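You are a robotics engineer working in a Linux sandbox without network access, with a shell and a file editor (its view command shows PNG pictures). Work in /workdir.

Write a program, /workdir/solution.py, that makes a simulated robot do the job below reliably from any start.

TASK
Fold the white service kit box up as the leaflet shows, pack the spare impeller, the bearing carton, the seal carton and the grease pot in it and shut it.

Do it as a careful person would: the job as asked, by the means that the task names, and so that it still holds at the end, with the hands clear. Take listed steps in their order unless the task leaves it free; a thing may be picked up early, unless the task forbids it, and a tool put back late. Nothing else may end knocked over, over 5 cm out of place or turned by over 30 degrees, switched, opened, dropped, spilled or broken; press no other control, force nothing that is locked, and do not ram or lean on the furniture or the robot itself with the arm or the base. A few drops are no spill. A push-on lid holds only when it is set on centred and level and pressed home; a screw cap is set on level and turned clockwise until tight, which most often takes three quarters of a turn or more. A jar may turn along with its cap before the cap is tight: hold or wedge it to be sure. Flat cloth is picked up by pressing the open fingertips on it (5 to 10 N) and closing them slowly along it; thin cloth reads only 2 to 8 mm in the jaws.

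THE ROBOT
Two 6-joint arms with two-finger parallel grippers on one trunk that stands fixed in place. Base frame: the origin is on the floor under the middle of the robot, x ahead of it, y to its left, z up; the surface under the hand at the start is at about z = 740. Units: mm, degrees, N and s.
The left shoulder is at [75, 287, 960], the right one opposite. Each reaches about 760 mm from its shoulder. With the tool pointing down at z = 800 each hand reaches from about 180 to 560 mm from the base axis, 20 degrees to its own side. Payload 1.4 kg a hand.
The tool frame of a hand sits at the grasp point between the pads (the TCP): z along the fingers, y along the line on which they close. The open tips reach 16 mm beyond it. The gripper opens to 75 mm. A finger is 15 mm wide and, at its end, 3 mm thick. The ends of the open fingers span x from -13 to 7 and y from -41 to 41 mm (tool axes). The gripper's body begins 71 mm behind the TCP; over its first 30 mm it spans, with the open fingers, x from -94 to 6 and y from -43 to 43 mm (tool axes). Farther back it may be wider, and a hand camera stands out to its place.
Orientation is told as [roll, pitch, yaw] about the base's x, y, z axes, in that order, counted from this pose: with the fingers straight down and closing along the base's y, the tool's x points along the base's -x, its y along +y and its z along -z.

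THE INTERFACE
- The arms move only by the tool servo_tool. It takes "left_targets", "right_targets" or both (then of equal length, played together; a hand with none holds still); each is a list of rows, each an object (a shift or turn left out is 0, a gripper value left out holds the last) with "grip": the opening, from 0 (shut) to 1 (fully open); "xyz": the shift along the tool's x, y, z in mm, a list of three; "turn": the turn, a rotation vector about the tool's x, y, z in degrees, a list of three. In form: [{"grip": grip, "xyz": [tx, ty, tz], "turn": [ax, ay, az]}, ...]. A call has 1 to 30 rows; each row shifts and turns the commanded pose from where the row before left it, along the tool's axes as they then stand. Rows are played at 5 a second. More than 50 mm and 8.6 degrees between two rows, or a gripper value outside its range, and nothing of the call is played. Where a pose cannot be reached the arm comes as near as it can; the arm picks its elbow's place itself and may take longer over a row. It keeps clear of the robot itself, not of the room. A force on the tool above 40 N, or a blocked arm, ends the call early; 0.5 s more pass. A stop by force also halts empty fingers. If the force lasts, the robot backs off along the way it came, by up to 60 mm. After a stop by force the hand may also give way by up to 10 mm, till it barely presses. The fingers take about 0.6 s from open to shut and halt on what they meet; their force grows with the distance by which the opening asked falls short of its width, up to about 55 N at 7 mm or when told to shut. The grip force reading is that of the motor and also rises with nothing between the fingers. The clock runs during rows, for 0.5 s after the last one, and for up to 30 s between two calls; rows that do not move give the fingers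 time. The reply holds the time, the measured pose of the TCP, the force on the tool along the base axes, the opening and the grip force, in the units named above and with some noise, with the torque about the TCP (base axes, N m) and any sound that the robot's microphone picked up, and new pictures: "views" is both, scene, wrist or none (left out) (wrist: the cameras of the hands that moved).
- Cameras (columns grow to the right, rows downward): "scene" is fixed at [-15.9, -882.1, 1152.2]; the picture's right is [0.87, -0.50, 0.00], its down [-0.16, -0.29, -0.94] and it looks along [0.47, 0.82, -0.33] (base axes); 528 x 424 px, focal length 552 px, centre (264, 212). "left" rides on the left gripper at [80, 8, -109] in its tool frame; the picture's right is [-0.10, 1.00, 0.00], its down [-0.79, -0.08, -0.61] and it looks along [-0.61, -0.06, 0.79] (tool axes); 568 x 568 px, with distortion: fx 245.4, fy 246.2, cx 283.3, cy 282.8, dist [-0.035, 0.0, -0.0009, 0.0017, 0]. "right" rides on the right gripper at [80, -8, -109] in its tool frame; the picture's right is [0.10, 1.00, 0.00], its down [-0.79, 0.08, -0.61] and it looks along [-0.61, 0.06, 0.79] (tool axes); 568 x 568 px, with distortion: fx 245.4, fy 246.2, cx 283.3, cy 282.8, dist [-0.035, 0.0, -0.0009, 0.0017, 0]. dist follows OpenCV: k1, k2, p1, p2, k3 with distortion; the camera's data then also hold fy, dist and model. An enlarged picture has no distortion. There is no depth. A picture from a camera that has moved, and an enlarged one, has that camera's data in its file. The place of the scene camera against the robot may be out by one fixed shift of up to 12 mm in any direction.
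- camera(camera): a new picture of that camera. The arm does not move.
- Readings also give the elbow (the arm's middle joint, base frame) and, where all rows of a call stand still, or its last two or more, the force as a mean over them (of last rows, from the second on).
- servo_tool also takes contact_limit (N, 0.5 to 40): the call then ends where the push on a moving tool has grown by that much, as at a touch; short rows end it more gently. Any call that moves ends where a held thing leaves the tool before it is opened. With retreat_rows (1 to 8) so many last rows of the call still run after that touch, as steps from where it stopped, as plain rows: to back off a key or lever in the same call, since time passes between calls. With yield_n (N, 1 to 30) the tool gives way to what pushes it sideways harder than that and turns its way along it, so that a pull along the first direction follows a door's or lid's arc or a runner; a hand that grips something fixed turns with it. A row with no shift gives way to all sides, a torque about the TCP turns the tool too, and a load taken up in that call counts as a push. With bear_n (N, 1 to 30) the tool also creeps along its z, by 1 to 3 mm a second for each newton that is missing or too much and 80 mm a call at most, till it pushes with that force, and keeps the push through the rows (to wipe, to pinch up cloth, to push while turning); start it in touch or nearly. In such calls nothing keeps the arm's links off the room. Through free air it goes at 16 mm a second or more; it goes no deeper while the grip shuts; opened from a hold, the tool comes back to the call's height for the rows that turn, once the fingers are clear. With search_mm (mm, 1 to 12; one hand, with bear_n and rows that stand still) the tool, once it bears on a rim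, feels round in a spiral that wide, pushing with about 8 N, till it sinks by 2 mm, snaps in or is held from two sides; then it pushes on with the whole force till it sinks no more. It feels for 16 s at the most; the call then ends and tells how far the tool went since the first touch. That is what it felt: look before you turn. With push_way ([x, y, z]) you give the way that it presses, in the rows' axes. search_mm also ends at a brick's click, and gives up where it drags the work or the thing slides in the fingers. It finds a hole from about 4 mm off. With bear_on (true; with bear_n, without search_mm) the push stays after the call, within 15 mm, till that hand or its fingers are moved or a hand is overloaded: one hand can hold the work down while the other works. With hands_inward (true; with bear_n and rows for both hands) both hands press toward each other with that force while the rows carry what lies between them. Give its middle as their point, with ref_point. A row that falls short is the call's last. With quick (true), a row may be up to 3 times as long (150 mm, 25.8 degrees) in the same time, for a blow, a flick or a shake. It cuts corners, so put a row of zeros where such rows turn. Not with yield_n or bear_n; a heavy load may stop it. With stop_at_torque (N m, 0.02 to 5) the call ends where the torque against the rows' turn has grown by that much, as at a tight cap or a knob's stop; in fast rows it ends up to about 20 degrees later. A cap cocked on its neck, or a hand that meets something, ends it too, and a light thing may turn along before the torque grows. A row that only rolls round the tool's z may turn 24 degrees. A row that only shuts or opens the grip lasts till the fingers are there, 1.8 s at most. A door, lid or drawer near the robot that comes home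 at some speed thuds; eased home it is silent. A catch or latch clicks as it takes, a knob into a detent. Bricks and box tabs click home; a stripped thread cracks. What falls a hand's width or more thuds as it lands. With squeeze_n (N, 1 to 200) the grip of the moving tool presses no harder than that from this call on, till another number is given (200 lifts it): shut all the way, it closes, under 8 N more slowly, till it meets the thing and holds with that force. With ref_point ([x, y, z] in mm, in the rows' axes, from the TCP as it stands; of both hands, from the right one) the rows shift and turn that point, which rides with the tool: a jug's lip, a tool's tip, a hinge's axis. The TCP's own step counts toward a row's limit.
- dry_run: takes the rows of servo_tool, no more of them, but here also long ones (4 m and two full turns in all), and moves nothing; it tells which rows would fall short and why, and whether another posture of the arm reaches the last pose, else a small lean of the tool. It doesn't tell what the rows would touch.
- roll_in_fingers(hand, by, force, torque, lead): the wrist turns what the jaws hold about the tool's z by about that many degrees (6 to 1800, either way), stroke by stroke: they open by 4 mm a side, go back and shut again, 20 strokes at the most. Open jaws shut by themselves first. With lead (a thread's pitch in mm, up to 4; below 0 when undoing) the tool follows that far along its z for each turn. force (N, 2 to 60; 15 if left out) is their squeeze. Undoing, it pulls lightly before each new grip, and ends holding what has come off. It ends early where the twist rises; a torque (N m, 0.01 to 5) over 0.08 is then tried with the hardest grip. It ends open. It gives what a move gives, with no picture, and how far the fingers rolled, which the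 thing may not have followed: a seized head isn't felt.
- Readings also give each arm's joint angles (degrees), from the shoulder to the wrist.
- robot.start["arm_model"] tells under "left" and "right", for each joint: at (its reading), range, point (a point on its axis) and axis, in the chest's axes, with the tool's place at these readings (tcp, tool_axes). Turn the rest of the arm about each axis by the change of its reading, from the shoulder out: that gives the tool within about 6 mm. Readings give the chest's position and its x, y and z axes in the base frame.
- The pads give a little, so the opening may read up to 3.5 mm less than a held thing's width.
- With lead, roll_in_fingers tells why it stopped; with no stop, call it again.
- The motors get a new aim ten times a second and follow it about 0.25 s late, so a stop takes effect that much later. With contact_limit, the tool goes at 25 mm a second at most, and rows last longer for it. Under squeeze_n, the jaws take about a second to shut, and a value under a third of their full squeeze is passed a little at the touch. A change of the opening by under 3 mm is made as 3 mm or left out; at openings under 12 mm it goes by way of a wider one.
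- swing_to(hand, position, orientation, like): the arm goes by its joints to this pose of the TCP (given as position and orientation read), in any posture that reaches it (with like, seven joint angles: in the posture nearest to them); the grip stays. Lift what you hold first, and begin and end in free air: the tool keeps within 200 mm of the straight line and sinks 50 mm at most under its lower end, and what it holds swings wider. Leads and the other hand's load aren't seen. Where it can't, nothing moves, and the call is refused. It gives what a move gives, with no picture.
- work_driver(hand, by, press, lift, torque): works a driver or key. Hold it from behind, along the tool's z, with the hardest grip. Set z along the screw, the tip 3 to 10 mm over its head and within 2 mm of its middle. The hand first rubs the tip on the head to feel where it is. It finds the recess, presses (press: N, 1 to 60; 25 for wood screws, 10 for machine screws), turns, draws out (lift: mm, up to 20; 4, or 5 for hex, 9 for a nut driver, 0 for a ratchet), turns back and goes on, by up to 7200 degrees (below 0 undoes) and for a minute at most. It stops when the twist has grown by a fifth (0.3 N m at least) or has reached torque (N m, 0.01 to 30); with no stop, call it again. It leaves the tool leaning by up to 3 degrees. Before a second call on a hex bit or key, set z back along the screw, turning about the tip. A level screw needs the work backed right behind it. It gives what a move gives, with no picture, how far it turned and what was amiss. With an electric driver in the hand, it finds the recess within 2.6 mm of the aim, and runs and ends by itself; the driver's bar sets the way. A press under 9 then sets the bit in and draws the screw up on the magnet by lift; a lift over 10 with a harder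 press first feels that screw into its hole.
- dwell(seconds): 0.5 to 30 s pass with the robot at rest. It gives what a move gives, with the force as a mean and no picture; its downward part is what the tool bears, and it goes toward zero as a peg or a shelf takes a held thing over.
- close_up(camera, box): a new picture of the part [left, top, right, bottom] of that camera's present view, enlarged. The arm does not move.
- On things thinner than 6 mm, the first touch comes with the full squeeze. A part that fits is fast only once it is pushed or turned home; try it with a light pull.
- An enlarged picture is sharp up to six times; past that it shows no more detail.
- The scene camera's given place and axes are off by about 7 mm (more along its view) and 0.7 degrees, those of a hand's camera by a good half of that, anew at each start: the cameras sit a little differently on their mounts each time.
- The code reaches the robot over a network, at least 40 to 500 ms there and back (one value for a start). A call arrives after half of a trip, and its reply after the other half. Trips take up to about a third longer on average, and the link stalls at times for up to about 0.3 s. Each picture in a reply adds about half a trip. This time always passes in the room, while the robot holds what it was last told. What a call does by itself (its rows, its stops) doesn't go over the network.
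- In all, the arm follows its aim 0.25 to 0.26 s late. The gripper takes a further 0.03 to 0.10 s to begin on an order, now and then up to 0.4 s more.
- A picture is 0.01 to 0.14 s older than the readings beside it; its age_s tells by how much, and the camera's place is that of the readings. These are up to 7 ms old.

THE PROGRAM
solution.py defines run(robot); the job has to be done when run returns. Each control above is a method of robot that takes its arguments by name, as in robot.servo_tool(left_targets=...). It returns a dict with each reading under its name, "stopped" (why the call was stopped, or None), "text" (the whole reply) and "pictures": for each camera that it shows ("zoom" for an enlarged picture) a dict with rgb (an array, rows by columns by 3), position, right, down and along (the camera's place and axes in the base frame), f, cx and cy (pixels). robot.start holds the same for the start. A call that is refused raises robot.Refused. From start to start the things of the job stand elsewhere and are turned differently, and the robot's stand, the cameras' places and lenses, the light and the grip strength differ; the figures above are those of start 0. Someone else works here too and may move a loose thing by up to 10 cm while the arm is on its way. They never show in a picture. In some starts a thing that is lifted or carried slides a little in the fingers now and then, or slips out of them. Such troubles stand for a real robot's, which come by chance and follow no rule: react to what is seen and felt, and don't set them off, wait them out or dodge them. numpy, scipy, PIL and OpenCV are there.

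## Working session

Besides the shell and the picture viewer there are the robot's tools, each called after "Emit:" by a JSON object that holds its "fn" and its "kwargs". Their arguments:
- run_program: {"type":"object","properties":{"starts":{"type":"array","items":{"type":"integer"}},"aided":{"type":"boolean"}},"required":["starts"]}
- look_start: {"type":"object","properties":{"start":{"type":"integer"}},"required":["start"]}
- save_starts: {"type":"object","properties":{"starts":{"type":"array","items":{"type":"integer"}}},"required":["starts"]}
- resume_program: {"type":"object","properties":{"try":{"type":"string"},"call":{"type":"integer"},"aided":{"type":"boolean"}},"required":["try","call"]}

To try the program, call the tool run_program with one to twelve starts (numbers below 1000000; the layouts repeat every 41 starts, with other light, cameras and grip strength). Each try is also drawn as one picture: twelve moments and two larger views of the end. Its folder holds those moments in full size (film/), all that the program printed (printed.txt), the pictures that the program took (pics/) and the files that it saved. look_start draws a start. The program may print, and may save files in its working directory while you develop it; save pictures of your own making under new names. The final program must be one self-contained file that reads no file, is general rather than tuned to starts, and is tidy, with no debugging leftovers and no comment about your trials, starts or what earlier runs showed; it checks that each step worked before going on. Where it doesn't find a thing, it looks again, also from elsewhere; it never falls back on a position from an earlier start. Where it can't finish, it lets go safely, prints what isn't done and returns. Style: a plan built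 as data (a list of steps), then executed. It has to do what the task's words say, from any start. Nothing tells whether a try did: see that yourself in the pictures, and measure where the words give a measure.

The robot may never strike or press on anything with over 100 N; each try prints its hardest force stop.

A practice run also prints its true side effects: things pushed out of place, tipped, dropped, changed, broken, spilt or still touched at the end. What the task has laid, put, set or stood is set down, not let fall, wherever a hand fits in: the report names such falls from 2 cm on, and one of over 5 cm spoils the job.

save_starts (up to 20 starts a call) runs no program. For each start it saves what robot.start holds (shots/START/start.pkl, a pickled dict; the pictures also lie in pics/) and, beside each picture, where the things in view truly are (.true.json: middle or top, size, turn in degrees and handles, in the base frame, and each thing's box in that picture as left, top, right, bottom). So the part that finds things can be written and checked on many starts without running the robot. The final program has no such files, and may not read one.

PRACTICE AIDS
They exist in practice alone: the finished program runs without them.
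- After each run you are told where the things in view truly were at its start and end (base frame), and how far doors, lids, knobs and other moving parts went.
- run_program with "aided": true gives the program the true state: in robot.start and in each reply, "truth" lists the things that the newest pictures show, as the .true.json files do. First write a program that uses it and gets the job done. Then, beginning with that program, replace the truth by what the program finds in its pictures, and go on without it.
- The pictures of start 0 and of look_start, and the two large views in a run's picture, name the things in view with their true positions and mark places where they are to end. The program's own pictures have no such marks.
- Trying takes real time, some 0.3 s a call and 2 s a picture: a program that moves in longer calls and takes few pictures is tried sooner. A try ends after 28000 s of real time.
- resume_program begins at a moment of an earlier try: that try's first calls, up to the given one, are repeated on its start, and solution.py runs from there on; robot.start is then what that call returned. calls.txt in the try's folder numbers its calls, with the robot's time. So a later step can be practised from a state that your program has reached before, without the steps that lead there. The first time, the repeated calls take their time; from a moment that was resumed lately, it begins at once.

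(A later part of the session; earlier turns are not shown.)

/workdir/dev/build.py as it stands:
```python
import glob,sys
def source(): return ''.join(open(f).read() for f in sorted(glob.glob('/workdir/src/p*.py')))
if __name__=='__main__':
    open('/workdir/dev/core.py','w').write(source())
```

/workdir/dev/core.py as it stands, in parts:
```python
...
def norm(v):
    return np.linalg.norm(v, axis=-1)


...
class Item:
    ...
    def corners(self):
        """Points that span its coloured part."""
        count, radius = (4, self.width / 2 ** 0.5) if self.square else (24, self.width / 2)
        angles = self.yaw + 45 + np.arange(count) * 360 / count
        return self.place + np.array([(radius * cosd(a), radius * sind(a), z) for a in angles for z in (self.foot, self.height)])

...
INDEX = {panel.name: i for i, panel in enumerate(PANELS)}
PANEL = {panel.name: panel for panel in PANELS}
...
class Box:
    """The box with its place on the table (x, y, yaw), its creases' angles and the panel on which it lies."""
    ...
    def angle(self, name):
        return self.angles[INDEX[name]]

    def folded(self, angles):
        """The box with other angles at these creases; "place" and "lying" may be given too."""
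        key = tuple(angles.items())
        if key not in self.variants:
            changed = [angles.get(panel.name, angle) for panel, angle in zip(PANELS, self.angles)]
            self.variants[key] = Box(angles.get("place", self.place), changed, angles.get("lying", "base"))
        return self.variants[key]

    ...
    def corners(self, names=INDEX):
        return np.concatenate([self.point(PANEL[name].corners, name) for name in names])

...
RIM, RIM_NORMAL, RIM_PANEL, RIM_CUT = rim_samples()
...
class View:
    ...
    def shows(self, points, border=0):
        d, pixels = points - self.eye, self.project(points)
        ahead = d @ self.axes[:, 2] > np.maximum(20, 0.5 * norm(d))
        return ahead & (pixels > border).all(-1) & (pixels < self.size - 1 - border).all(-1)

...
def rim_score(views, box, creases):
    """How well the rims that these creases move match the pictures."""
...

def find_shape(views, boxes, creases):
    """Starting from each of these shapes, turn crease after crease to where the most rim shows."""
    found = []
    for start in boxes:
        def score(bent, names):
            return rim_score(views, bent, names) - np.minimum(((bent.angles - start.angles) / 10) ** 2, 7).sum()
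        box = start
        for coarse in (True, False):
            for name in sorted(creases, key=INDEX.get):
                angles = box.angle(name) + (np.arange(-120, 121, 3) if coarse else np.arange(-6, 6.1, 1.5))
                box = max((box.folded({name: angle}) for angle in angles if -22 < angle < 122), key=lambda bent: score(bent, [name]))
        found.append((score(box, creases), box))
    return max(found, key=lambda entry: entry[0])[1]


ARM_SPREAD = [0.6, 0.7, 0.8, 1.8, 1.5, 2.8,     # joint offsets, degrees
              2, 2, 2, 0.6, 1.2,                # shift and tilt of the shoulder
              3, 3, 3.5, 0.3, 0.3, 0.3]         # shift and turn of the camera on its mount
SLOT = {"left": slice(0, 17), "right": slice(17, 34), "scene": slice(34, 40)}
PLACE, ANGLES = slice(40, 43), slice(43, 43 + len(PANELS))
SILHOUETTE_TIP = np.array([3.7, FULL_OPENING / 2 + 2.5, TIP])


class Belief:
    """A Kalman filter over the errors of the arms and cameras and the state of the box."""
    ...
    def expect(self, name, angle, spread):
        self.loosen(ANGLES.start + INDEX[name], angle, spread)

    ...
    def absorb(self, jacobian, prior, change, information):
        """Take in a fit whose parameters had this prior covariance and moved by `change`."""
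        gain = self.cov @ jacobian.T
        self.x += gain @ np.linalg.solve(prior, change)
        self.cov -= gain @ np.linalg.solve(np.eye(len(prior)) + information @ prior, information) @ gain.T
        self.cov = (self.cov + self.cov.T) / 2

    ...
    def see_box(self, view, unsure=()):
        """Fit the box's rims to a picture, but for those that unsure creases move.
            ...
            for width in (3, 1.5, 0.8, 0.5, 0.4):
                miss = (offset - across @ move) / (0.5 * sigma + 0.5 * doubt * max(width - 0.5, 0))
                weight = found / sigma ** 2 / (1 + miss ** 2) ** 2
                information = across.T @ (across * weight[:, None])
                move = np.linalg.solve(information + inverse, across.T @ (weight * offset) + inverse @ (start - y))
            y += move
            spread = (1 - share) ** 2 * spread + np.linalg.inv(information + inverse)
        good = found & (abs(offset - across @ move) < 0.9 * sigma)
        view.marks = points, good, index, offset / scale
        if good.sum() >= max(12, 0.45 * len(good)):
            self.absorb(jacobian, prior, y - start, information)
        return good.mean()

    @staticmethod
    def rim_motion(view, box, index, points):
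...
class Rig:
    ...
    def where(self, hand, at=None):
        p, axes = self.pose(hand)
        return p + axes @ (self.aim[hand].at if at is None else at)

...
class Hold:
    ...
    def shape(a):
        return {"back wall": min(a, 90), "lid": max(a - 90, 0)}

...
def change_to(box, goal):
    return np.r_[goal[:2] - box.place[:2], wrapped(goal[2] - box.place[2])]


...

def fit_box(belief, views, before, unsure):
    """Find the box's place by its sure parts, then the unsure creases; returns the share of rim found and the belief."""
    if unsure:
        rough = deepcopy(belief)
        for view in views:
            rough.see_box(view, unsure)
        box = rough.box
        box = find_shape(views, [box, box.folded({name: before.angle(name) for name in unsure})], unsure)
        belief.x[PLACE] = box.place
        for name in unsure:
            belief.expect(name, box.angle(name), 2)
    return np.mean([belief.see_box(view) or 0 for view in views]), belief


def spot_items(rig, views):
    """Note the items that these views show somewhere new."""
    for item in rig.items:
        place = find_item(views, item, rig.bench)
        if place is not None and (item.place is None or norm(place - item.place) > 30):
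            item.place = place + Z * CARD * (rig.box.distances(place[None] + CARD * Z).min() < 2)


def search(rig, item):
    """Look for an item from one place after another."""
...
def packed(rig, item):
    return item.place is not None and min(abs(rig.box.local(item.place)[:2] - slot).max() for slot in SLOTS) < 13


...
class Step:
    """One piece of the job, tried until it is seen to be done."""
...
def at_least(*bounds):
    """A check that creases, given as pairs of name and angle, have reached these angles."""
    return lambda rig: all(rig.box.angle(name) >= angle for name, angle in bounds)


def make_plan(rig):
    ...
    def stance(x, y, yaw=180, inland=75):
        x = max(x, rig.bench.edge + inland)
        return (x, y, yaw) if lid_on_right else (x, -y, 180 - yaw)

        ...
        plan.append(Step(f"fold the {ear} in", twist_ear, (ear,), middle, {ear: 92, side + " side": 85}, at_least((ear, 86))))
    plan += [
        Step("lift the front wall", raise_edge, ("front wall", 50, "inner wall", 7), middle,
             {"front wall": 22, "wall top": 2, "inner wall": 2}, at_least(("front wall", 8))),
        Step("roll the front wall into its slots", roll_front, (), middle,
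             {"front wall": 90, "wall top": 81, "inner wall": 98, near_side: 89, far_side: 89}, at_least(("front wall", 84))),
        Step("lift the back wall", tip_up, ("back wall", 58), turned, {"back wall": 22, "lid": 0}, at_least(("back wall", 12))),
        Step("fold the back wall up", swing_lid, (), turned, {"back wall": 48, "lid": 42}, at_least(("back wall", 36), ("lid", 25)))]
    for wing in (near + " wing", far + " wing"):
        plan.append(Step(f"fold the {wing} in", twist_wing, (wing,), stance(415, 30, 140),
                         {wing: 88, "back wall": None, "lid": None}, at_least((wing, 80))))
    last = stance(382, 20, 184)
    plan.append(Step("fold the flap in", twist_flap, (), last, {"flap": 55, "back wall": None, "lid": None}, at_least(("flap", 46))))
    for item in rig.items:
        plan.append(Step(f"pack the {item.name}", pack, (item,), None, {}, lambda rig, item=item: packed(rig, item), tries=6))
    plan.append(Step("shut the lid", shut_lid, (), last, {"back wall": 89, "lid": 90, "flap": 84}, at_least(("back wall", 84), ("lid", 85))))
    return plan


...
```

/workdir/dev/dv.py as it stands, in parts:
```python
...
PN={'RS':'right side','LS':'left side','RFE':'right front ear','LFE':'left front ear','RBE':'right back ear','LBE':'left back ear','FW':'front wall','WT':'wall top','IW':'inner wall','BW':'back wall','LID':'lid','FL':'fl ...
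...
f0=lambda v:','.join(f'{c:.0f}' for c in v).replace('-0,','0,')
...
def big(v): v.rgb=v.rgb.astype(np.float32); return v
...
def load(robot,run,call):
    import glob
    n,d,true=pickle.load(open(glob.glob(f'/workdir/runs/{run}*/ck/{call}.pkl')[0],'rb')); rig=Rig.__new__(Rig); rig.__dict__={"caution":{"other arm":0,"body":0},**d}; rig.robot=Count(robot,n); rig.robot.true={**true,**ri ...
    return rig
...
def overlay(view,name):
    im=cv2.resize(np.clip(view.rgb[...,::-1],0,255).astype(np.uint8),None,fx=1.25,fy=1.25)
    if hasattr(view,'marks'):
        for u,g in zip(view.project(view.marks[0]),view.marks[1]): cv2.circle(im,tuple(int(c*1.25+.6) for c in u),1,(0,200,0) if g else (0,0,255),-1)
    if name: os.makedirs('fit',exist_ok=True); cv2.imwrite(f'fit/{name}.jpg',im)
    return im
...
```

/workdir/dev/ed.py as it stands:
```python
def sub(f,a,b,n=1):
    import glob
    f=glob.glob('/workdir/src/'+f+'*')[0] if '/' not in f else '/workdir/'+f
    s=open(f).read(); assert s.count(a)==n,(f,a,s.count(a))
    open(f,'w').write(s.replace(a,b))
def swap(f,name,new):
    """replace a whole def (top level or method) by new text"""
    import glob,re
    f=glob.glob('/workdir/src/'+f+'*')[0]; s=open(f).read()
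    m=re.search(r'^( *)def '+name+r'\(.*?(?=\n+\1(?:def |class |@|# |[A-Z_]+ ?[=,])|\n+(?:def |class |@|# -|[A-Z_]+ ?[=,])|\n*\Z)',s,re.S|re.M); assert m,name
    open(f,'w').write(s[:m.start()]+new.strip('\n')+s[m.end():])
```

```bash
cd /workdir; cat src/p4_folding.py | tail -n +271; nproc; free -g
```

```text
        hand, aims = hold.hand, path(rig.box, *hold.way)
        rig.go(hand, *aims[:2])
        rig.pinch(hand, aims[2], 30)
        rig.go(hand, *aims[3:9], swing=5)
        rig.wait(SETTING_TIME)
        rig.go(hand, *aims[9:11], swing=5)
    rig.go(hand, *aims[11:], swing=5, squeeze_n=200)


def swing_lid(rig, last=165):
    """Put the shut fingers behind the lifted lid and push it up and over, so that both its creases set."""
    def shape(a):
        return {"back wall": min(a, 90), "lid": max(a - 90, 0)}

    def path(box, along, flip, first, lean):
        rest = box.angle("back wall") + box.angle("lid")

        def at(a, off=0.0, force=1.5, deep=1):
            bent = box.folded(shape(a))
            roll, under = np.interp(a, (20, 100, 160), (first, -25, -10)), np.interp(a, (20, 60, 150), (15, 20, 80))
            gap = max(under * sind(roll + 90 - a), 0) + 4 + off
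            axes = rolled(box.way(Y), Z, roll, flip, lean)
            return Aim(bent.point([along, 343 - under * deep, -gap], "flap"), axes, 0, force=bent.way(force * Z, "flap"),
                       shape=shape(a), touching=("flap",))
        back = [replace(at(a, force=0), shape={}, touching=("flap", "lid")) for a in np.linspace(last, 80, 4)[1:]]
        return [at(rest, 12, 0, -1.5), at(rest, 12, 0), *map(at, np.r_[np.linspace(rest, 125, 7), np.linspace(125, last, 4)[1:]]), *back, back[-1].backed(40)]

    ways = product((-45, 0, 45), (1, -1), (-55, -40), (-30, 0, 30))
    with Hold(rig, path, ways, *pressing(product((-45, 0, 45), (-40, -25)), 14, shapes=[shape(125)])) as hold:
        hand, aims = hold.hand, path(rig.box, *hold.way)
        rig.go(hand, *aims[:9], step=15)
    for name, angle in shape(125).items():
        rig.belief.expect(name, angle, 10)
    rig.park(other(hand))
    rig.go(hand, *aims[9:-4], step=15)
    rig.wait(SETTING_TIME)
    rig.go(hand, *aims[-4:], step=20)


def change_to(box, goal):
    return np.r_[goal[:2] - box.place[:2], wrapped(goal[2] - box.place[2])]


def carry(rig, goal):
    """Pinch a standing wall and slide the box to a new place."""
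    change = change_to(rig.box, goal)

    def path(box, u, v, flip, lean):
        thick = CARD if abs(u) > 90 else 10
        axes = rolled(box.way(X if thick == CARD else Y), Z, 0, flip, lean)
        first = Aim(box.point([u, v, 36]), axes, thick, bite=9, touching=tuple(INDEX))
        aims = []
        for share in np.linspace(0, 1, 5):
            moved = Box(box.place + change * share, box.angles)
            aims.append(replace(first, p=moved.point([u, v, 36]), axes=moved.axes @ box.axes.T @ axes, shape={"place": tuple(moved.place)}))
        before, after = (replace(aim, opening=30, bite=0) for aim in (aims[0], aims[-1]))
        return [before.backed(40), before, *aims, after, after.backed(40)]

    walls = {"left side": (-96.5, -30), "right side": (96.5, -30), "inner wall": (0, -83.2)}
    spots = [spot for name, spot in walls.items() if rig.box.angle(name) > 80]
    hand, way = rig.choose(path, [(*spot, flip, lean) for spot, flip, lean in product(spots, (1, -1), (-30, 0, 30))])
    aims = path(rig.box, *way)
    rig.approach(hand, aims[0], rig.sweep(hand, aims))
    rig.look(hand)
    aims = path(rig.box, *way)
    rig.go(hand, *aims[:2])
    rig.pinch(hand, aims[2], 30)
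    rig.go(hand, *aims[3:-2], step=12, rest=2)
    rig.belief.x[PLACE] += change
    rig.go(hand, *aims[-2:], squeeze_n=200)


def twist_panel(rig, name, pinches, carried, last):
    """Pinch a panel of the lid and turn it round its crease while the other hand holds the base.

    `pinches` are places on the flat blank; `carried` are the angles by which the lid may give way meanwhile."""
    panel, moving = PANEL[name], (name, "back wall", "lid")

    def path(box, pinch, flip, lean, ahead, given):
        rest = np.array([box.angle(crease) for crease in moving])

        def at(angles, opening=CARD):
            shape = dict(zip(moving, angles))
            bent, inward = box.folded(shape), turn(Z, lean) @ -Y
            axes = tool_axes(bent.way(inward, name), bent.way(flip * cross(inward, Z), name))
            torque = bent.way(panel.axis, name) * crease_moment(name, rest[0], angles[0]) * (opening == CARD)
            return Aim(bent.point([*pinch, CARD / 2], name), axes, opening, torque=torque, bite=9 * (opening == CARD),
                       shape=shape, touching=(name,))
        first, final = rest + [ahead, 0, 0], np.array([last, *(rest[1:] + given * np.array([0.6, 0.4]))])
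        start = replace(at(first, 40), p=at(rest).p, shape={})
        loose = max(0.6 * last, first[0]), *(rest[1:] + final[1:]) / 2
        return [start.backed(35), start, *map(at, np.linspace(first, final, 7)), at(loose).eased(), at(loose, 22), at(loose, 22).backed(30)]

    ways = product(pinches, (1, -1), (-45, -30, -15, 0, 15, 30, 45), (0, 20), carried)
    with Hold(rig, path, ways, *pressing(product((-55, 0, 55), (-45, -10)), 12)) as hold:
        hand, aims = hold.hand, path(rig.box, *hold.way)
        rig.go(hand, *aims[:2])
        rig.pinch(hand, aims[2], 40)
        for aim in aims[3:-3]:
            rig.go(hand, aim, swing=7, persist=2)
        rig.wait(SETTING_TIME)
        rig.go(hand, *aims[-3:], swing=8, step=15, squeeze_n=200, persist=2)


def twist_wing(rig, name):
    twist_panel(rig, name, [(123 * np.sign(PANEL[name].hinge[0]), 274)], (0, 20), 152)


def twist_flap(rig):
    """The flap is left well short of square: it then presses on the front wall and keeps the lid shut."""
    twist_panel(rig, "flap", [(-40, 329), (40, 329)], (0, -12), 100)


def shut_lid(rig):
    """One hand stands the back wall up and lowers the lid; the other holds the front wall as a shoehorn for the flap."""
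    def horn(box, u, flip, lean):
        def at(roll, gap, outward=0, down=0):
            return Aim(box.point([u, -78, 54]), rolled(box.way(-Y), Z, -roll, flip, lean), gap,
                       np.array([0.5, -flip * gap / 2, TIP - 11]), box.way([0, -outward, -down]), touching=tuple(INDEX))
        return [at(45, 27, 0, 4), at(45, 27).shifted(45 * Z), at(35, 30, 0, 1), at(25, 35), at(14, 40), at(14, 40).backed(50)]

    def path(box, along, flip, lean, last):
        back, lid = box.angle("back wall"), box.angle("lid")

        def at(upright, over, reach, push, drag=0.0, off=0.0):
            a, shape = upright + over, {"back wall": upright, "lid": over}
            bent, axes = box.folded(shape), rolled(box.way(Y), Z, np.interp(a, (45, 110, 180), (-60, -45, last)), flip, lean)
            spot = [along, 137.5 + reach, -off - np.interp(a, (45, 90, 160), (8, 4, 0))]
            return Aim(bent.point(spot, "lid"), axes, 0, force=bent.way([0, drag * push, push], "lid"), shape=shape, touching=("lid",))
        reach, low = np.interp(back + lid, (45, 85), (140, 15)), max(back, 42)
        sliding = [at(back + (low - back) * share, lid + 10 * share, reach + (15 - reach) * share, 0.5 + share) for share in (0, 0.33, 0.67, 1)]
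        rising = [at(a, lid + 14, 18, np.interp(a, (42, 90), (1, 3.5))) for a in np.linspace(low, 90, 4)[1:]]
        climbing = [at(90, *state, 0.6) for state in ((57, 35, 3.5), (61, 65, 2.5), (63, 95, 2), (64, 115, 2))]
        closing = [at(90, over, 110, push, 0.2) for over, push in ((63, 4), (66, 7), (72, 8), (78, 8), (82, 9))]
        return [at(back, lid, reach, 0, off=15).backed(35), at(back, lid, reach, 0, off=15), *sliding, *rising, *climbing, *closing,
                at(90, 90, 110, 12, 0.2)]

    with Hold(rig, path, product((-30, 0, 30), (1, -1), (-30, 0, 30), (-30, -15)), horn, product((-25, 0, 25), (1, -1), (-20, 0, 20))) as hold:
        hand, helper, aims = hold.hand, other(hold.hand), path(rig.box, *hold.way)
        horns = horn(rig.box, *hold.help)
        for aim in aims[:14]:
            rig.go(hand, aim, step=8)
        for aim in horns[2:5]:
            rig.go(helper, aim, swing=3)
        for aim in aims[14:-1]:
            rig.go(hand, aim, step=4, rest=1)
        rig.go(helper, horns[5])
    for share in (0.1, 0.4, 0.7, 1):
        if rig.where(hand)[2] > aims[-1].p[2]:
            rig.go(hand, replace(aims[-1], force=aims[-1].force * share), step=3, rest=2)
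    rig.wait(SETTING_TIME)
    rig.go(hand, aims[-1].eased().shifted(15 * Z), step=5)
    rig.go(hand, aims[-1].eased().shifted(120 * Z + 60 * rig.box.way(Y)), step=20)


def roll_front(rig, opening=58):
    """Push the front wall up and the inner wall over it, then squeeze the two until the tabs click."""
    names = "front wall", "wall top", "inner wall"

    def straddle(box, along, flip, lean, v, z, gap, roll=0, inner=False, **load):
        """The fingertip outside the wall, or the inner one, is at v and z."""
        axes = rolled(box.way(-Y), Z, roll, flip, lean)
        return Aim(box.point([-along, v, z]), axes, gap, np.array([lowest_x(axes), (0.5 - inner) * flip * gap, TIP]),
                   shape=dict(zip(names, (90, 90, np.interp(z, (20, 52), (90, 10))))), **load)

    def from_flat(box, roll, *way):
        rest, out = [box.angle(name) for name in names], box.way(-Y)

        def push(angles, need, depth=14):
            shape = dict(zip(names, angles))
            tilt = np.interp(sum(angles), (40, 120), (-10, roll))
            return replace(pushing(box.folded(shape), "inner wall", way[0], tilt, *way[1:], need, depth, opening), shape=shape)
        under = push(rest, 0.6, 18)
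        beside = under.eased().shifted(12 * out)
        rising = [under] + [push((a, rest[1] + 4, rest[2] + 3), 2.2, 18) for a in np.linspace(rest[0] + 10, 90, 6)]
        over = [push((88, a, 10), 4) for a in np.linspace(15, 60, 4)]
        down = [straddle(box, *way, -48, z, 56, inner=True, force=pull * out - 7 * Z) for z, pull in ((59, 2), (49, 1.5), (43, 0))]
        return [beside.shifted(40 * Z), beside, *rising, *over, *down]

    def from_half_rolled(box, _, *way):
        """The outer finger stands the front wall up before the inner one comes down on the inner wall."""
        rest, out = box.angle(names[0]), box.way(-Y)
        rising = [replace(straddle(box, *way, -89 - 35 * cosd(a), 35 * sind(a), 62, -25, force=-push * out), shape={names[0]: a}, touching=names)
                  for a, push in zip(np.linspace(rest, 88, 4), (0, 2, 4, 6))]
        beside = rising[0].shifted(12 * out)
        return [beside.shifted(45 * Z), beside, *rising, straddle(box, *way, -90, 35, 44, -10, force=-4 * out - 7 * Z, touching=names)]

    def squeezes(box, way, z):
        """Lift the tabs over the base to their slots, then draw the inner wall down."""
        return [straddle(box, *way, -88, z, 10, tilt, force=-down * Z, bite=10, touching=names)
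                for tilt, down in ((5, 3), (-6, 3), (10, 7), (10, 18))]

    def path(box, *way):
        begun = sum(box.angle(name) for name in names) > 125
        return (from_half_rolled if begun else from_flat)(box, *way) + squeezes(box, way[1:], 9)

    ways = product((0, 10), (-15, 15), (1, -1), (-20, 0, 20))
    with Hold(rig, path, ways, *pressing([(u, v) for u in (-20, 0, 20) for v in (30, 50)], 18)) as hold:
        hand, box, way, aims = hold.hand, rig.box, hold.way[1:], path(rig.box, *hold.way)
        rig.go(hand, *aims[:2])
        for aim in aims[2:-4]:
            rig.go(hand, aim, step=6, persist=3)
        rig.heard = ""
        for down in (3, 10, 16):
            rig.go(hand, straddle(box, *way, -87.5, 9, 31, 5, force=-down * Z), step=5, rest=1, squeeze_n=10, persist=3)
            if rig.where(hand)[2] < TABLE + 15:
                break
        for z in (11, 17, 17):
            for aim, squeeze in zip(squeezes(box, way, z), (45, 45, 8, 12)):
                if "click" not in rig.heard:
                    rig.go(hand, aim, rest=3, squeeze_n=squeeze, persist=3)
            if "click" in rig.heard:
                break
            rig.go(hand, *[straddle(box, *way, -90, up, 17, 5) for up in (9, 20)], step=5, rest=1, persist=3)
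        free, top = straddle(box, *way, -95, 12, 24), straddle(box, *way, -83.5, 54, 0)
        rig.go(hand, free, free.backed(58), top.shifted(12 * Z), step=20, squeeze_n=200)
        if "click" in rig.heard:
            rig.go(hand, top, replace(top, force=-18 * Z), step=4, rest=2)
            rig.go(hand, top, top.backed(40), step=15)


def drag(rig, goal, force=12):
    """Slide the blank over the table, pressing it down with both hands."""
    start, change = rig.box.place, 1.1 * change_to(rig.box, goal)
    spots = [list(product((-50, 0, 50), vs)) for vs in ((-120, -50), (160, 220))]
    count = int(max(norm(change[:2]) / 20, abs(change[2]) / 5)) + 1

    def path(box, spot, heading, ahead, aside, count=1):
        axes = tool_axes(np.array([ahead, aside, -1]), turn(Z, heading) @ X)
        points = [Box(start + change * share, box.angles).point([*spot, CARD]) for share in np.linspace(0, 1, count + 1)]
        pull = unit(points[1] - points[0]) * 0.42 * force
        aims = [Aim(p, axes, 0, np.array([lowest_x(axes), 0, TIP]), pull - force * Z) for p in points]
        return [aims[0].eased().shifted(40 * Z), *aims, aims[-1].eased().shifted(40 * Z)]

    ways = [list(product(part, range(0, 360, 90), (-0.2, 0.1, 0.4, 0.7), (-0.4, 0, 0.4))) for part in spots]
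    hand, *chosen = rig.choose_pair(path, ways[0], path, ways[1], lambda work, holds: 99 + 0 * holds.opening)
    paths = {h: path(rig.box, *way, count) for h, way in zip((hand, other(hand)), chosen)}
    rig.approach(hand, paths[hand][0])
    rig.travel(other(hand), paths[other(hand)][0])
    rig.look(hand)
    rig.move({h: [aims[1].eased(), replace(aims[1], force=-force * Z), *aims[1:-1]] for h, aims in paths.items()}, step=8, rest=2)
    spots = [rig.where(h) for h in paths]
    rig.move({h: [rig.here(h), rig.here(h).shifted(60 * Z)] for h in paths}, step=20)
    before = [aims[1].p for aims in paths.values()]
    turned = atand(*(spots[1] - spots[0])[1::-1]) - atand(*(before[1] - before[0])[1::-1])
    middle = np.mean(spots, 0) + turn(Z, turned) @ (rig.box.origin - np.mean(before, 0))
    rig.belief.x[PLACE] = *middle[:2], start[2] + wrapped(turned)
    rig.belief.nudged(0.15 * norm(change[:2]), 0.15 * abs(change[2]))
2
               total        used        free      shared  buff/cache   available
Mem:               3           0           3           0           0           3
Swap:              0           0           0
```

```bash
cd /workdir/dev; cat > /tmp/e1.py <<'EOF'
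from ed import *
sub('p6','''    for wing in (near + " wing", far + " wing"):
        plan.append(Step(f"fold the {wing} in", twist_wing, (wing,), stance(415, 30, 140),
                         {wing: 88, "back wall": None, "lid": None}, at_least((wing, 80))))
    last = stance(382, 20, 184)
    plan.append(Step("fold the flap in", twist_flap, (), last, {"flap": 55, "back wall": None, "lid": None}, at_least(("flap", 46))))
    for item in rig.items:
        plan.append(Step(f"pack the {item.name}", pack, (item,), None, {}, lambda rig, item=item: packed(rig, item), tries=6))
''','''    giving, last = {"back wall": None, "lid": None}, stance(382, 20, 184)
    for wing, place in ((far + " wing", stance(400, -12, 134)), (near + " wing", stance(408, -5, 150))):
        plan.append(Step(f"fold the {wing} in", twist_wing, (wing,), place, {wing: 88, **giving}, at_least((wing, 80))))
    plan.append(Step("fold the flap in", twist_flap, (), stance(390, 45, 208), {"flap": 55, **giving}, at_least(("flap", 46))))
    for item in rig.items:
        plan.append(Step(f"pack the {item.name}", pack, (item,), None, {}, lambda rig, item=item: packed(rig, item), tries=6))
''')
EOF
PYTHONPATH=. python3 /tmp/e1.py; cd ..; python3 dev/build.py; export OMP_NUM_THREADS=1; (python3 dev/fake.py '[0,2,19]' > /tmp/f1 &  python3 dev/fake.py '[13,1,10]' > /tmp/f2; wait); cat /tmp/f1 /tmp/f2
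```

```text
== 0 e188 L624,-110,-12 @428,18,-175 |2 s:bea s:gre c364,30,-180 |15 s:imp sim1363 cpu23
== 2 e184 L660,110,-12 @347,-36,-4 |0 s:imp s:gre d427,-35,0 sim1349 cpu21
== 19 e336 L736,-120,0 @507,74,-171 |0 s:gre d456,31,-181 |2 c384,30,-173 |16 s:bea |17 s:sea sim1392 cpu21
== 13 e288 L756,60,-4 @442,-117,173 |0 d418,50,181 |16 s:bea |18 s:gre sim1367 cpu23
== 1 e164 L560,-10,8 @303,37,160 |0 s:sea s:gre d405,-81,190 |2 c364,30,180 __enter__1396:leaf-12 __exit__1404:leaf-9 sim1353 cpu21
== 10 e240 L720,150,16 @537,98,-170 |0 s:bea s:sea s:gre d408,29,-181 d421,36,-180 sim1406 cpu22
```

```bash
cd /workdir; cat dev/vb.py; cat dev/vi.py; cat dev/vs.py; cat dev/sm; ls runs | tail -8
```

```text
"""offline fit_box on saved observations: vb.py GLOB"""
from dv import *
import glob
seen=None
for f in sorted(glob.glob('/workdir/runs/'+sys.argv[1]+'*/obs/[0-9]*.pkl')):
    if len(sys.argv)>2 and not any(c in f for c in sys.argv[2:]): continue
    belief,views,before,unsure,T=pickle.load(open(f,'rb')); views=[big(v) for v in views]; before=Box(before.place,before.angles); t0=time.time()
    key=(f[:-8],str(T))
    if key==seen: continue
    seen=key
    share,b=fit_box(belief,views,before,unsure); B=b.box; o=[]
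    for k,v in sorted(T.items()):
        if k=='box': o.append('d'+f0(change_to(Box((v[0],v[1],v[3]),B.angles),B.place)))
        elif PN[k] in unsure or abs(B.angle(PN[k])-v)>4: o.append(f'{k}={v:.0f}/{B.angle(PN[k]):.0f}')
    bad=share<.75 or any(abs(B.angle(PN[k])-v)>3 for k,v in T.items() if k!='box')
    if bad or len(sys.argv)>2: print(f.split('/')[3][4:],f[-8:-4],f's{share:.2f}',*o,f'{time.time()-t0:.1f}s',flush=True)
    cv2.imwrite('/workdir/view/a.png',np.hstack([overlay(v,None) for v in views]))
"""offline check of fit_item on saved close views: vi.py GLOB [show]"""
from dv import *
import glob
ims=[]
for f in sorted(glob.glob('/workdir/runs/'+sys.argv[1])):
    v,item,t=pickle.load(open(f,'rb')); big(v); r=fit_item(v,item)
    s=f.split('/')[3][4:]+' '+f[-8:-4]+' '+item.name[:4]+(' none' if r is None else f' d{f0(r.place[:2]-t[:2])}' if t else ' ?')
    if r is None or len(sys.argv)>3: print(s)
    if r is None or len(sys.argv)>3:
        im=overlay(v,None); m=cv2.resize(v.mask(item.colour).astype(np.uint8),im.shape[1::-1]); c,_=cv2.findContours(m,cv2.RETR_LIST,cv2.CHAIN_APPROX_NONE); cv2.drawContours(im,c,-1,(0,255,255),1)
        m=cv2.resize(v.arms.astype(np.uint8),im.shape[1::-1]); c,_=cv2.findContours(m,cv2.RETR_LIST,cv2.CHAIN_APPROX_NONE); cv2.drawContours(im,c,-1,(255,0,255),1)
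        for u in v.project((r or item).corners()): cv2.circle(im,tuple(int(c*1.25) for c in u),2,(0,0,255),-1)
        ims.append(cv2.resize(im,(330,330)))
if len(sys.argv)>2 and ims:
    ims=eval('ims['+sys.argv[2]+']'); ims+=[ims[0]*0]*(-len(ims)%3)
    cv2.imwrite('/workdir/view/a.png',np.vstack([np.hstack(ims[i:i+3]) for i in range(0,len(ims),3)]))
"""offline find_item on look_round triples: vs.py RUN_startN  (all checkpoints followed by left,right,scene pictures)"""
from dv import *
import glob,json
def pic(f):
    d=json.load(open(f[:-4]+'.json')); d['rgb']=cv2.imread(f)[...,::-1]; return d
def rounds(run):
    calls=[l.split() for l in open(f'/workdir/runs/{run}/calls.txt') if l[0].isdigit()]; pics=sorted(glob.glob(f'/workdir/runs/{run}/pics/*.png'),key=lambda f:int(f.split('/')[-1].split('_')[0]))[3:]
    shots=[int(c[0]) for c in calls if c[3] in('camera','close_up')]; P=dict(zip(shots,pics))
    for f in sorted(glob.glob(f'/workdir/runs/{run}/ck/*.pkl'),key=lambda f:int(f.split('/')[-1][:-4])):
        n,d,true=pickle.load(open(f,'rb'))
        if [P.get(n+k,'_').split('_')[-1] for k in (1,2,3)]!=['left.png','right.png','scene.png']: continue
        rig=Rig.__new__(Rig); rig.__dict__=d
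        yield n,rig,[rig.view(c,picture=pic(P[n+1+k])) for k,c in enumerate(('left','right','scene'))]
if __name__=='__main__':
  for run in sys.argv[1:]:
    for n,rig,views in rounds(run):
        o=[]
        for it in rig.items:
            p=find_item(views,it,rig.bench,rig.box) if 'box' in find_item.__code__.co_varnames[:4] else find_item(views,it,rig.bench)
            if p is None or it.place is None or norm(p-it.place)>25: o.append(f'{it.name[:4]} {it.place is not None and f0(it.place[:2])} -> {p is not None and f0(p[:2])}')
        if o: print(run,n,f0(rig.box.place),*o)
#!/bin/bash
# usage: sm run-prefix : summary lines of logs
for d in /workdir/runs/$1*; do echo "== $(basename $d)"; grep -E "^(SEEN|LOOK|SAYS|ITEM|SURVEY|FAILED|CRASH|END|ODD|SOUND|STEP|[A-Za-z]*Error)" $d/log.txt | sed -E 's/^STEP [0-9]+ /#/; s/^SEEN //; s/ the / /g' | cut -c1-${2:-150} | awk '/^#/{printf "%s: ", substr($0,2,22); next}{print}'; done
078_start19
078_start2
078_start32
079_start0
079_start10
079_start13
079_start19
079_start2
```

```bash
cd /workdir/dev; cat > /tmp/e1.py <<'EOF'
from ed import *
swap('p5','fit_box','''
def fit_box(belief, views, before, unsure):
    """Find the box's place by its sure parts, then the unsure creases; returns the share of rim found and the belief.

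    If that moves the box, the creases are sought once more from its new place."""
    for _ in range(3):
        trial = deepcopy(belief)
        if unsure:
            rough = deepcopy(belief)
            for view in views:
                rough.see_box(view, unsure)
            box = rough.box
            box = find_shape(views, [box, box.folded({name: before.angle(name) for name in unsure})], unsure)
            trial.x[PLACE] = box.place
            for name in unsure:
                trial.expect(name, box.angle(name), 2)
        start = trial.box
        share = np.mean([trial.see_box(view) or 0 for view in views])
        if norm(trial.box.corners(["base"]) - start.corners(["base"])).max() < 3:
            break
        belief.x[PLACE] = trial.x[PLACE]
    return share, trial
''')
sub('p2','''        view.marks = points, good, index, offset / scale
        if good.sum() >= max(12, 0.45 * len(good)):
            self.absorb(jacobian, prior, y - start, information)
        return good.mean()
''','''        view.marks = points, good, index, offset / scale
        worth = np.where(RIM_CUT[index], 1, 0.25)       # a crease shows only where the light falls well
        if worth @ good >= max(10, 0.45 * worth.sum()):
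            self.absorb(jacobian, prior, y - start, information)
        return worth @ good / worth.sum() if worth.sum() > 15 else None
''')
EOF
PYTHONPATH=. python3 /tmp/e1.py; cd ..; python3 dev/build.py; export OMP_NUM_THREADS=1; cd dev; (python3 vb.py 079_start[02] > /tmp/f1 &  python3 vb.py 079_start1 > /tmp/f2; wait); cat /tmp/f1 /tmp/f2
cat > vl.py <<'EOF'
"""offline see_box on saved doubtful looks: vl.py RUN"""
from dv import *
import glob
for f in sorted(glob.glob('/workdir/runs/'+sys.argv[1]+'*/obs/look*.pkl')):
    if len(sys.argv)>2 and not any(c in f for c in sys.argv[2:]): continue
    belief,views,before,unsure,T=pickle.load(open(f,'rb')); v=big(views[0]); p0=belief.x[PLACE].copy(); s=belief.see_box(v); B=belief.box; t=T['box']
    print(f.split('/')[3][4:],f[-8:-4],s and f'{s:.2f}',hasattr(v,'marks') and f'n{len(v.marks[1])} cut{RIM_CUT[v.marks[2]].sum()}','moved',f0(B.place-p0),'d',f0(change_to(Box((t[0],t[1],t[3]),B.angles),B.place)),*[f'{k}={x:.0f}/{B.angle(PN[k]):.0f}' for k,x in T.items() if k!='box' and abs(B.angle(PN[k])-x)>4])
    cv2.imwrite('/workdir/view/a.png',overlay(v,None))
EOF
python3 vl.py 079
```

```text
start0 0261 s0.85 RFE=90/94 RS=86/88 d-2,1,0 0.8s
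start0 0278 s0.80 LBE=91/91 LS=86/86 d-2,1,0 0.8s
start0 0296 s0.79 RBE=91/89 RS=87/88 d-2,2,-1 0.8s
start0 0325 s0.76 FW=15/15 IW=-1/-2 RBE=73/89 WT=-1/0 d-2,2,-1 1.1s
start0 0359 s0.81 FW=90/92 IW=94/95 LS=89/89 RFE=90/94 RS=89/90 WT=85/79 d-1,3,0 1.7s
start0 0371 s0.80 RFE=90/94 d-1,3,0 0.3s
start0 0391 s0.71 BW=1/4 IW=100/94 LID=6/2 RBE=78/73 RFE=90/94 WT=79/85 d1,1,-0 1.2s
start0 0411 s0.69 BW=21/23 LID=8/4 RBE=86/79 RFE=90/94 d0,3,-0 1.2s
start0 0433 s0.81 BW=48/49 LID=41/41 RFE=90/94 d-1,3,0 2.5s
start0 0445 s0.74 RFE=90/94 d-2,2,0 0.3s
start0 0467 s0.69 BW=40/40 LID=37/37 RFE=90/94 RW=88/89 d-2,2,-0 1.4s
start0 0489 s0.83 BW=35/34 LID=31/32 LW=88/88 RFE=90/94 d-1,2,-0 1.4s
start0 0501 s0.83 RFE=90/94 d-2,3,0 0.1s
start0 0523 s0.20 BW=23/22 FL=44/-15 LID=30/37 RFE=90/94 d-18,25,13 1.6s
start0 0540 s0.82 RFE=90/94 d-1,2,-0 0.2s
start0 0562 s0.81 BW=23/15 FL=57/58 LID=27/27 RFE=90/94 d-1,3,-0 1.8s
start0 0583 s0.47 BW=14/23 RFE=90/94 d-1,1,-0 0.4s
start2 0320 s0.85 FW=90/91 IW=100/85 LS=90/91 RS=89/89 WT=79/86 d-10,-1,0 1.8s
start2 0369 s0.11 BW=48/108 LID=39/35 d-12,53,14 1.2s
start2 0386 s0.72 d-15,8,-1 0.4s
start2 0441 s0.73 BW=40/39 LID=33/33 LW=88/90 d-8,0,0 2.7s
start2 0463 s0.64 BW=44/42 FL=-4/-0 LID=29/30 RW=88/93 d-9,2,1 1.4s
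start2 0475 s0.85 FL=-4/-0 d-9,-2,-0 0.3s
start2 0498 s0.87 BW=33/33 FL=55/52 LID=32/31 d-9,-2,-0 1.5s
start2 0518 s0.85 d-9,-1,-0 0.2s
start2 0540 s0.86 d-9,-1,0 0.2s
start2 0561 s0.83 d-9,-1,-0 0.2s
start2 0579 s0.82 d-10,-1,-0 0.2s
start2 0621 s0.42 BW=88/105 FL=84/58 LID=95/77 d-7,14,-0 4.4s
start2 0626 s0.79 BW=88/87 FL=84/68 LID=95/95 d-8,0,-0 2.9s
start10 0247 s0.83 RFE=91/94 RS=85/87 d8,-1,0 0.8s
start10 0347 s0.83 FW=90/91 IW=100/87 LS=89/88 RS=90/91 WT=79/86 d7,1,-0 1.7s
start10 0359 s0.74 d8,1,-0 0.3s
start10 0379 s0.72 BW=23/23 LID=-1/-0 RFE=90/94 d8,1,-0 3.7s
start10 0396 s0.13 BW=48/15 LID=39/34 RFE=90/94 d-3,-45,-8 1.3s
start10 0433 s0.64 RFE=90/94 d8,1,-0 0.1s
start10 0456 s0.63 BW=42/39 LID=33/36 RFE=90/94 RW=88/90 d9,-2,0 1.4s
start10 0478 s0.70 BW=44/40 FL=-4/-0 LID=30/35 LW=89/66 RFE=90/94 d10,-2,0 1.5s
start10 0490 s0.74 FL=-4/-0 RFE=90/94 d8,0,-0 0.1s
start10 0513 s0.84 BW=36/36 FL=55/56 LID=29/29 RFE=90/94 d8,1,-0 1.6s
start10 0532 s0.83 RFE=90/94 d6,1,-0 0.2s
start19 0271 s0.83 RFE=90/94 RS=84/85 d-1,-6,-1 0.8s
start19 0288 s0.83 LBE=90/90 LS=84/83 d-1,-6,-1 0.8s
start19 0305 s0.80 RBE=91/89 RS=84/85 d-1,-5,-1 0.8s
start19 0331 s0.80 FW=7/7 IW=-1/-1 WT=-2/-0 d-1,-6,-1 1.2s
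start19 0355 s0.81 FW=16/15 IW=0/-1 WT=0/3 d-1,-5,-1 1.1s
start19 0390 s0.78 FW=52/54 IW=61/49 LS=84/83 RS=84/85 WT=52/60 d-1,-3,-1 1.7s
start19 0426 s0.78 FW=51/45 IW=16/54 LS=82/80 RFE=87/94 RS=82/82 WT=32/32 d-2,-4,-1 1.8s
start19 0462 s0.82 FW=38/40 IW=16/11 LS=79/79 RS=82/82 WT=33/35 d-2,-5,-1 1.7s
start19 0474 s0.80 IW=16/11 d-1,-4,-1 0.1s
start19 0508 s0.78 FW=27/28 IW=22/15 LS=79/79 RS=84/85 WT=37/44 d-1,-5,-1 1.8s
start0 0130 0.82 n111 cut75 moved 0,0,0 d -2,2,-1
start0 0140 0.72 n164 cut129 moved 0,0,-0 d -1,2,-0
start0 0145 0.72 n151 cut118 moved -1,-1,-0 d -2,1,-0
start0 0399 0.58 n177 cut85 moved -1,-1,0 d -1,0,0 RFE=90/94
start0 0423 0.63 n225 cut117 moved 0,0,-0 d -1,2,-0 RFE=90/94
start0 0447 0.64 n191 cut60 moved 0,1,0 d -2,2,0 RFE=90/94
start0 0452 0.72 n93 cut32 moved 0,1,0 d -2,1,-1 RFE=90/94
start0 0574 0.54 n279 cut72 moved 0,0,0 d -1,3,-0 RFE=90/94 BW=14/23
start10 0160 0.75 n126 cut90 moved -1,0,0 d 7,0,-0
start10 0386 0.61 n255 cut160 moved 1,0,-0 d 8,0,0 RFE=90/94
start10 0435 0.63 n159 cut43 moved 0,0,0 d 8,0,-0 RFE=90/94
start10 0440 0.58 n73 cut9 moved 0,-1,0 d 8,0,-0 RFE=90/94
start19 0152 0.63 n138 cut100 moved 0,0,-0 d -1,-4,-1
start19 0157 0.70 n127 cut90 moved 0,0,-0 d -1,-4,-2
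start2 0124 0.76 n113 cut77 moved 0,0,-0 d -9,1,1
start2 0133 0.72 n138 cut104 moved 0,0,-0 d -10,1,0
start2 0138 0.64 n127 cut91 moved 0,0,-0 d -10,1,0
start2 0359 0.63 n225 cut135 moved 0,1,0 d -10,2,0
start2 0379 0.58 n208 cut54 moved 0,0,0 d -9,0,0
start2 0393 0.11 n132 cut27 moved 0,0,0 d -15,8,-1
start2 0404 0.57 n142 cut38 moved 0,0,0 d -9,0,-0
start2 0409 0.53 n72 cut19 moved -1,1,0 d -10,1,-0
start2 0421 0.64 n159 cut49 moved 0,0,-0 d -8,0,-0
start2 0426 0.59 n82 cut25 moved 0,0,-0 d -9,1,-0
start2 0448 0.68 n136 cut61 moved -1,-1,0 d -10,1,0
start2 0570 0.53 n360 cut120 moved 0,0,0 d -9,-1,-0
```

```bash
cd /workdir/dev; python3 vb.py 079_start10 0478
```

```text
start10 0478 s0.70 BW=44/40 FL=-4/-0 LID=30/35 LW=89/66 RFE=90/94 d10,-2,0 1.5s
```

View /workdir/view/a.png

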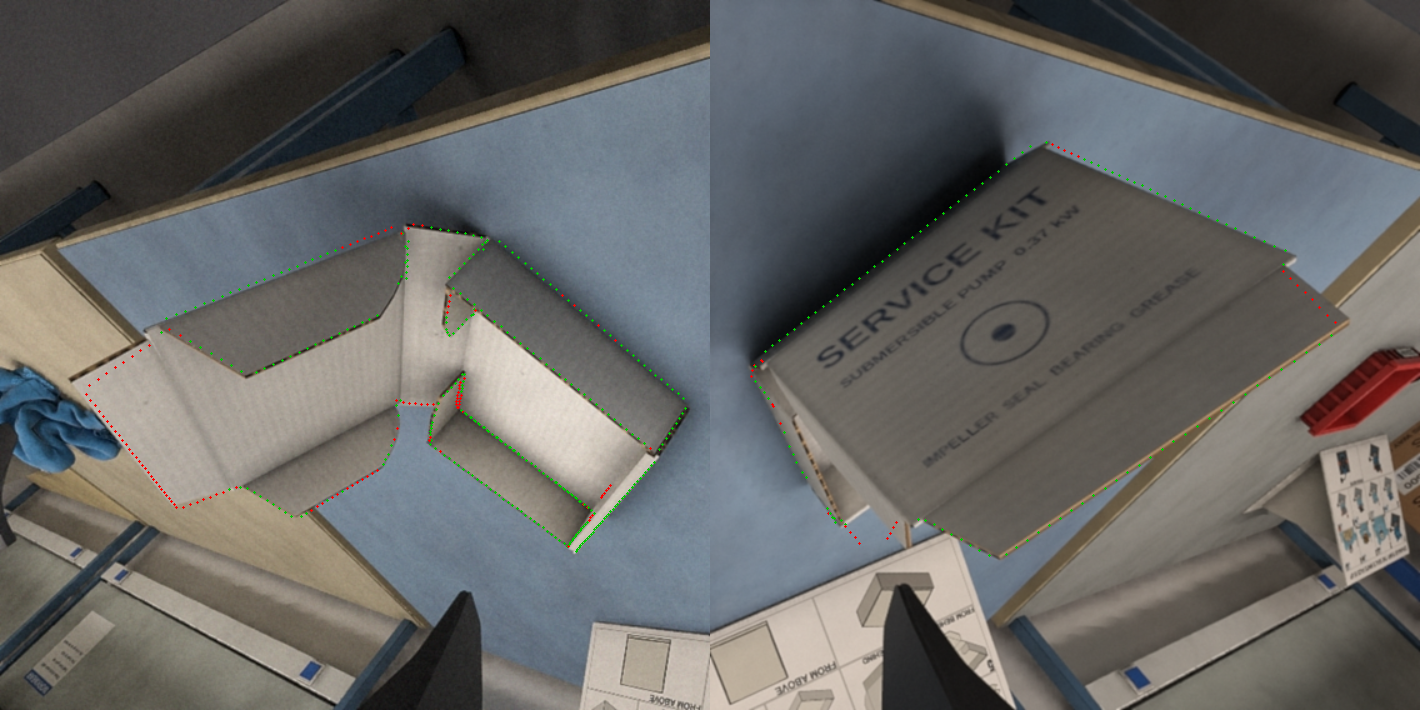

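```bash
cd /workdir/dev; cat > /tmp/e1.py <<'EOF'
from ed import *
swap('p2','find_shape','''
def find_shape(views, boxes, creases):
    """Starting from each of these shapes, turn crease after crease to where the most rim shows.

    A crease is also turned against its parent's, which shifts the panels beyond it without turning them."""
    moves = []
    for turns in (np.arange(-120, 121, 3), np.arange(-6, 6.1, 1.5)):
        for name in sorted(creases, key=INDEX.get):
            parent = PANEL[name].parent
            moves.append(({name: 1}, turns))
            if parent in creases and PANEL[name].axis @ PANEL[parent].axis > 0.9:
                moves.append(({parent: -1, name: 1}, np.arange(-12, 12.1, 1.5)))
    found = []
    for start in boxes:
        def score(bent, names):
            return rim_score(views, bent, names) - np.minimum(((bent.angles - start.angles) / 10) ** 2, 7).sum()
        box = start
        for senses, turns in moves:
            shapes = ({name: box.angle(name) + sense * by for name, sense in senses.items()} for by in turns)
            box = max([box] + [box.folded(shape) for shape in shapes if all(-22 < angle < 122 for angle in shape.values())],
                      key=lambda bent: score(bent, senses))
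        found.append((score(box, creases), box))
    return max(found, key=lambda entry: entry[0])[1]
''')
sub('p6','''place, {wing: 88, **giving}''','''place, {wing: 88, "flap": None, **giving}''')
EOF
PYTHONPATH=. python3 /tmp/e1.py; cd ..; python3 dev/build.py; export OMP_NUM_THREADS=1; cd dev; sed -i 's/bad=share<.75 or any(abs(B.angle(PN\[k\])-v)>3 for k,v in T.items() if k!=.box.)/bad=share<.68 or any(abs(B.angle(PN[k])-v)>4.5 for k,v in T.items() if PN.get(k) in unsure)/' vb.py; (python3 vb.py 079_start[02] > /tmp/f1 &  python3 vb.py 079_start1 > /tmp/f2; wait); cat /tmp/f1 /tmp/f2; python3 vi.py '07[89]*/obs/item*.pkl' ':6'
```

```text
start0 0325 s0.76 FW=15/15 IW=-1/-9 RBE=73/89 WT=-1/6 d-2,2,-1 1.5s
start0 0359 s0.77 FW=90/91 IW=94/108 LS=89/89 RFE=90/94 RS=89/89 WT=85/81 d-1,2,0 2.1s
start0 0523 s0.19 BW=23/22 FL=44/-12 LID=30/37 RFE=90/94 d-18,25,13 2.1s
start0 0562 s0.81 BW=23/15 FL=57/58 LID=27/26 RFE=90/94 d-1,3,-0 2.3s
start0 0583 s0.47 BW=14/23 RFE=90/94 d-1,1,-0 0.4s
start2 0320 s0.85 FW=90/91 IW=100/91 LS=90/91 RS=89/89 WT=79/80 d-10,-1,0 2.1s
start2 0369 s0.12 BW=48/106 LID=39/30 d-12,53,14 1.5s
start2 0463 s0.79 BW=44/46 FL=-4/-0 LID=29/24 RW=88/91 d-9,1,0 1.7s
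start2 0621 s0.49 BW=88/116 FL=84/78 LID=95/65 d-5,21,-0 6.7s
start2 0626 s0.80 BW=88/87 FL=84/70 LID=95/95 d-8,-1,-0 4.4s
start10 0313 s0.79 FW=16/15 IW=0/-3 WT=-0/5 d8,0,-0 1.5s
start10 0347 s0.83 FW=90/91 IW=100/89 LS=89/88 RS=90/91 WT=79/84 d7,1,-0 2.1s
start10 0396 s0.16 BW=48/21 LID=39/29 RFE=90/94 d-3,-45,-8 1.4s
start10 0433 s0.64 RFE=90/94 d8,1,-0 0.1s
start10 0456 s0.59 BW=42/38 LID=33/37 RFE=90/94 RW=88/88 d9,-2,0 1.6s
start19 0355 s0.81 FW=16/15 IW=0/-3 WT=0/5 d-1,-5,-1 1.5s
start19 0390 s0.79 FW=52/54 IW=61/39 LS=84/83 RS=84/85 WT=52/71 d-1,-3,-1 2.0s
start19 0426 s0.82 FW=51/48 IW=16/29 LS=82/81 RFE=87/94 RS=82/82 WT=32/32 d-1,-5,-1 2.2s
start19 0508 s0.79 FW=27/28 IW=22/31 LS=79/79 RS=84/85 WT=37/29 d-1,-5,-1 2.2s
start0 0580 impe none
start0 0599 impe none
start0 0607 impe none
start0 0615 impe none
start0 0623 impe none
start0 0631 impe none
start0 0639 impe none
start0 0647 impe none
start0 0661 impe none
start0 0669 impe none
start0 0677 impe none
start0 0684 impe none
start0 0691 impe none
start0 0699 impe none
start0 0707 impe none
start0 0720 impe none
start0 0726 impe none
start0 0733 impe none
start0 0740 impe none
start0 0746 impe none
start0 0752 impe none
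start0 0758 impe none
start0 0772 impe none
start0 0779 impe none
start0 0785 impe none
start0 0792 impe none
start0 0800 impe none
start0 0807 impe none
start0 0814 impe none
start0 0827 impe none
start0 0834 impe none
start0 0842 impe none
start0 0850 impe none
start0 0858 impe none
start0 0866 impe none
start0 0874 impe none
start10 0529 impe none
```

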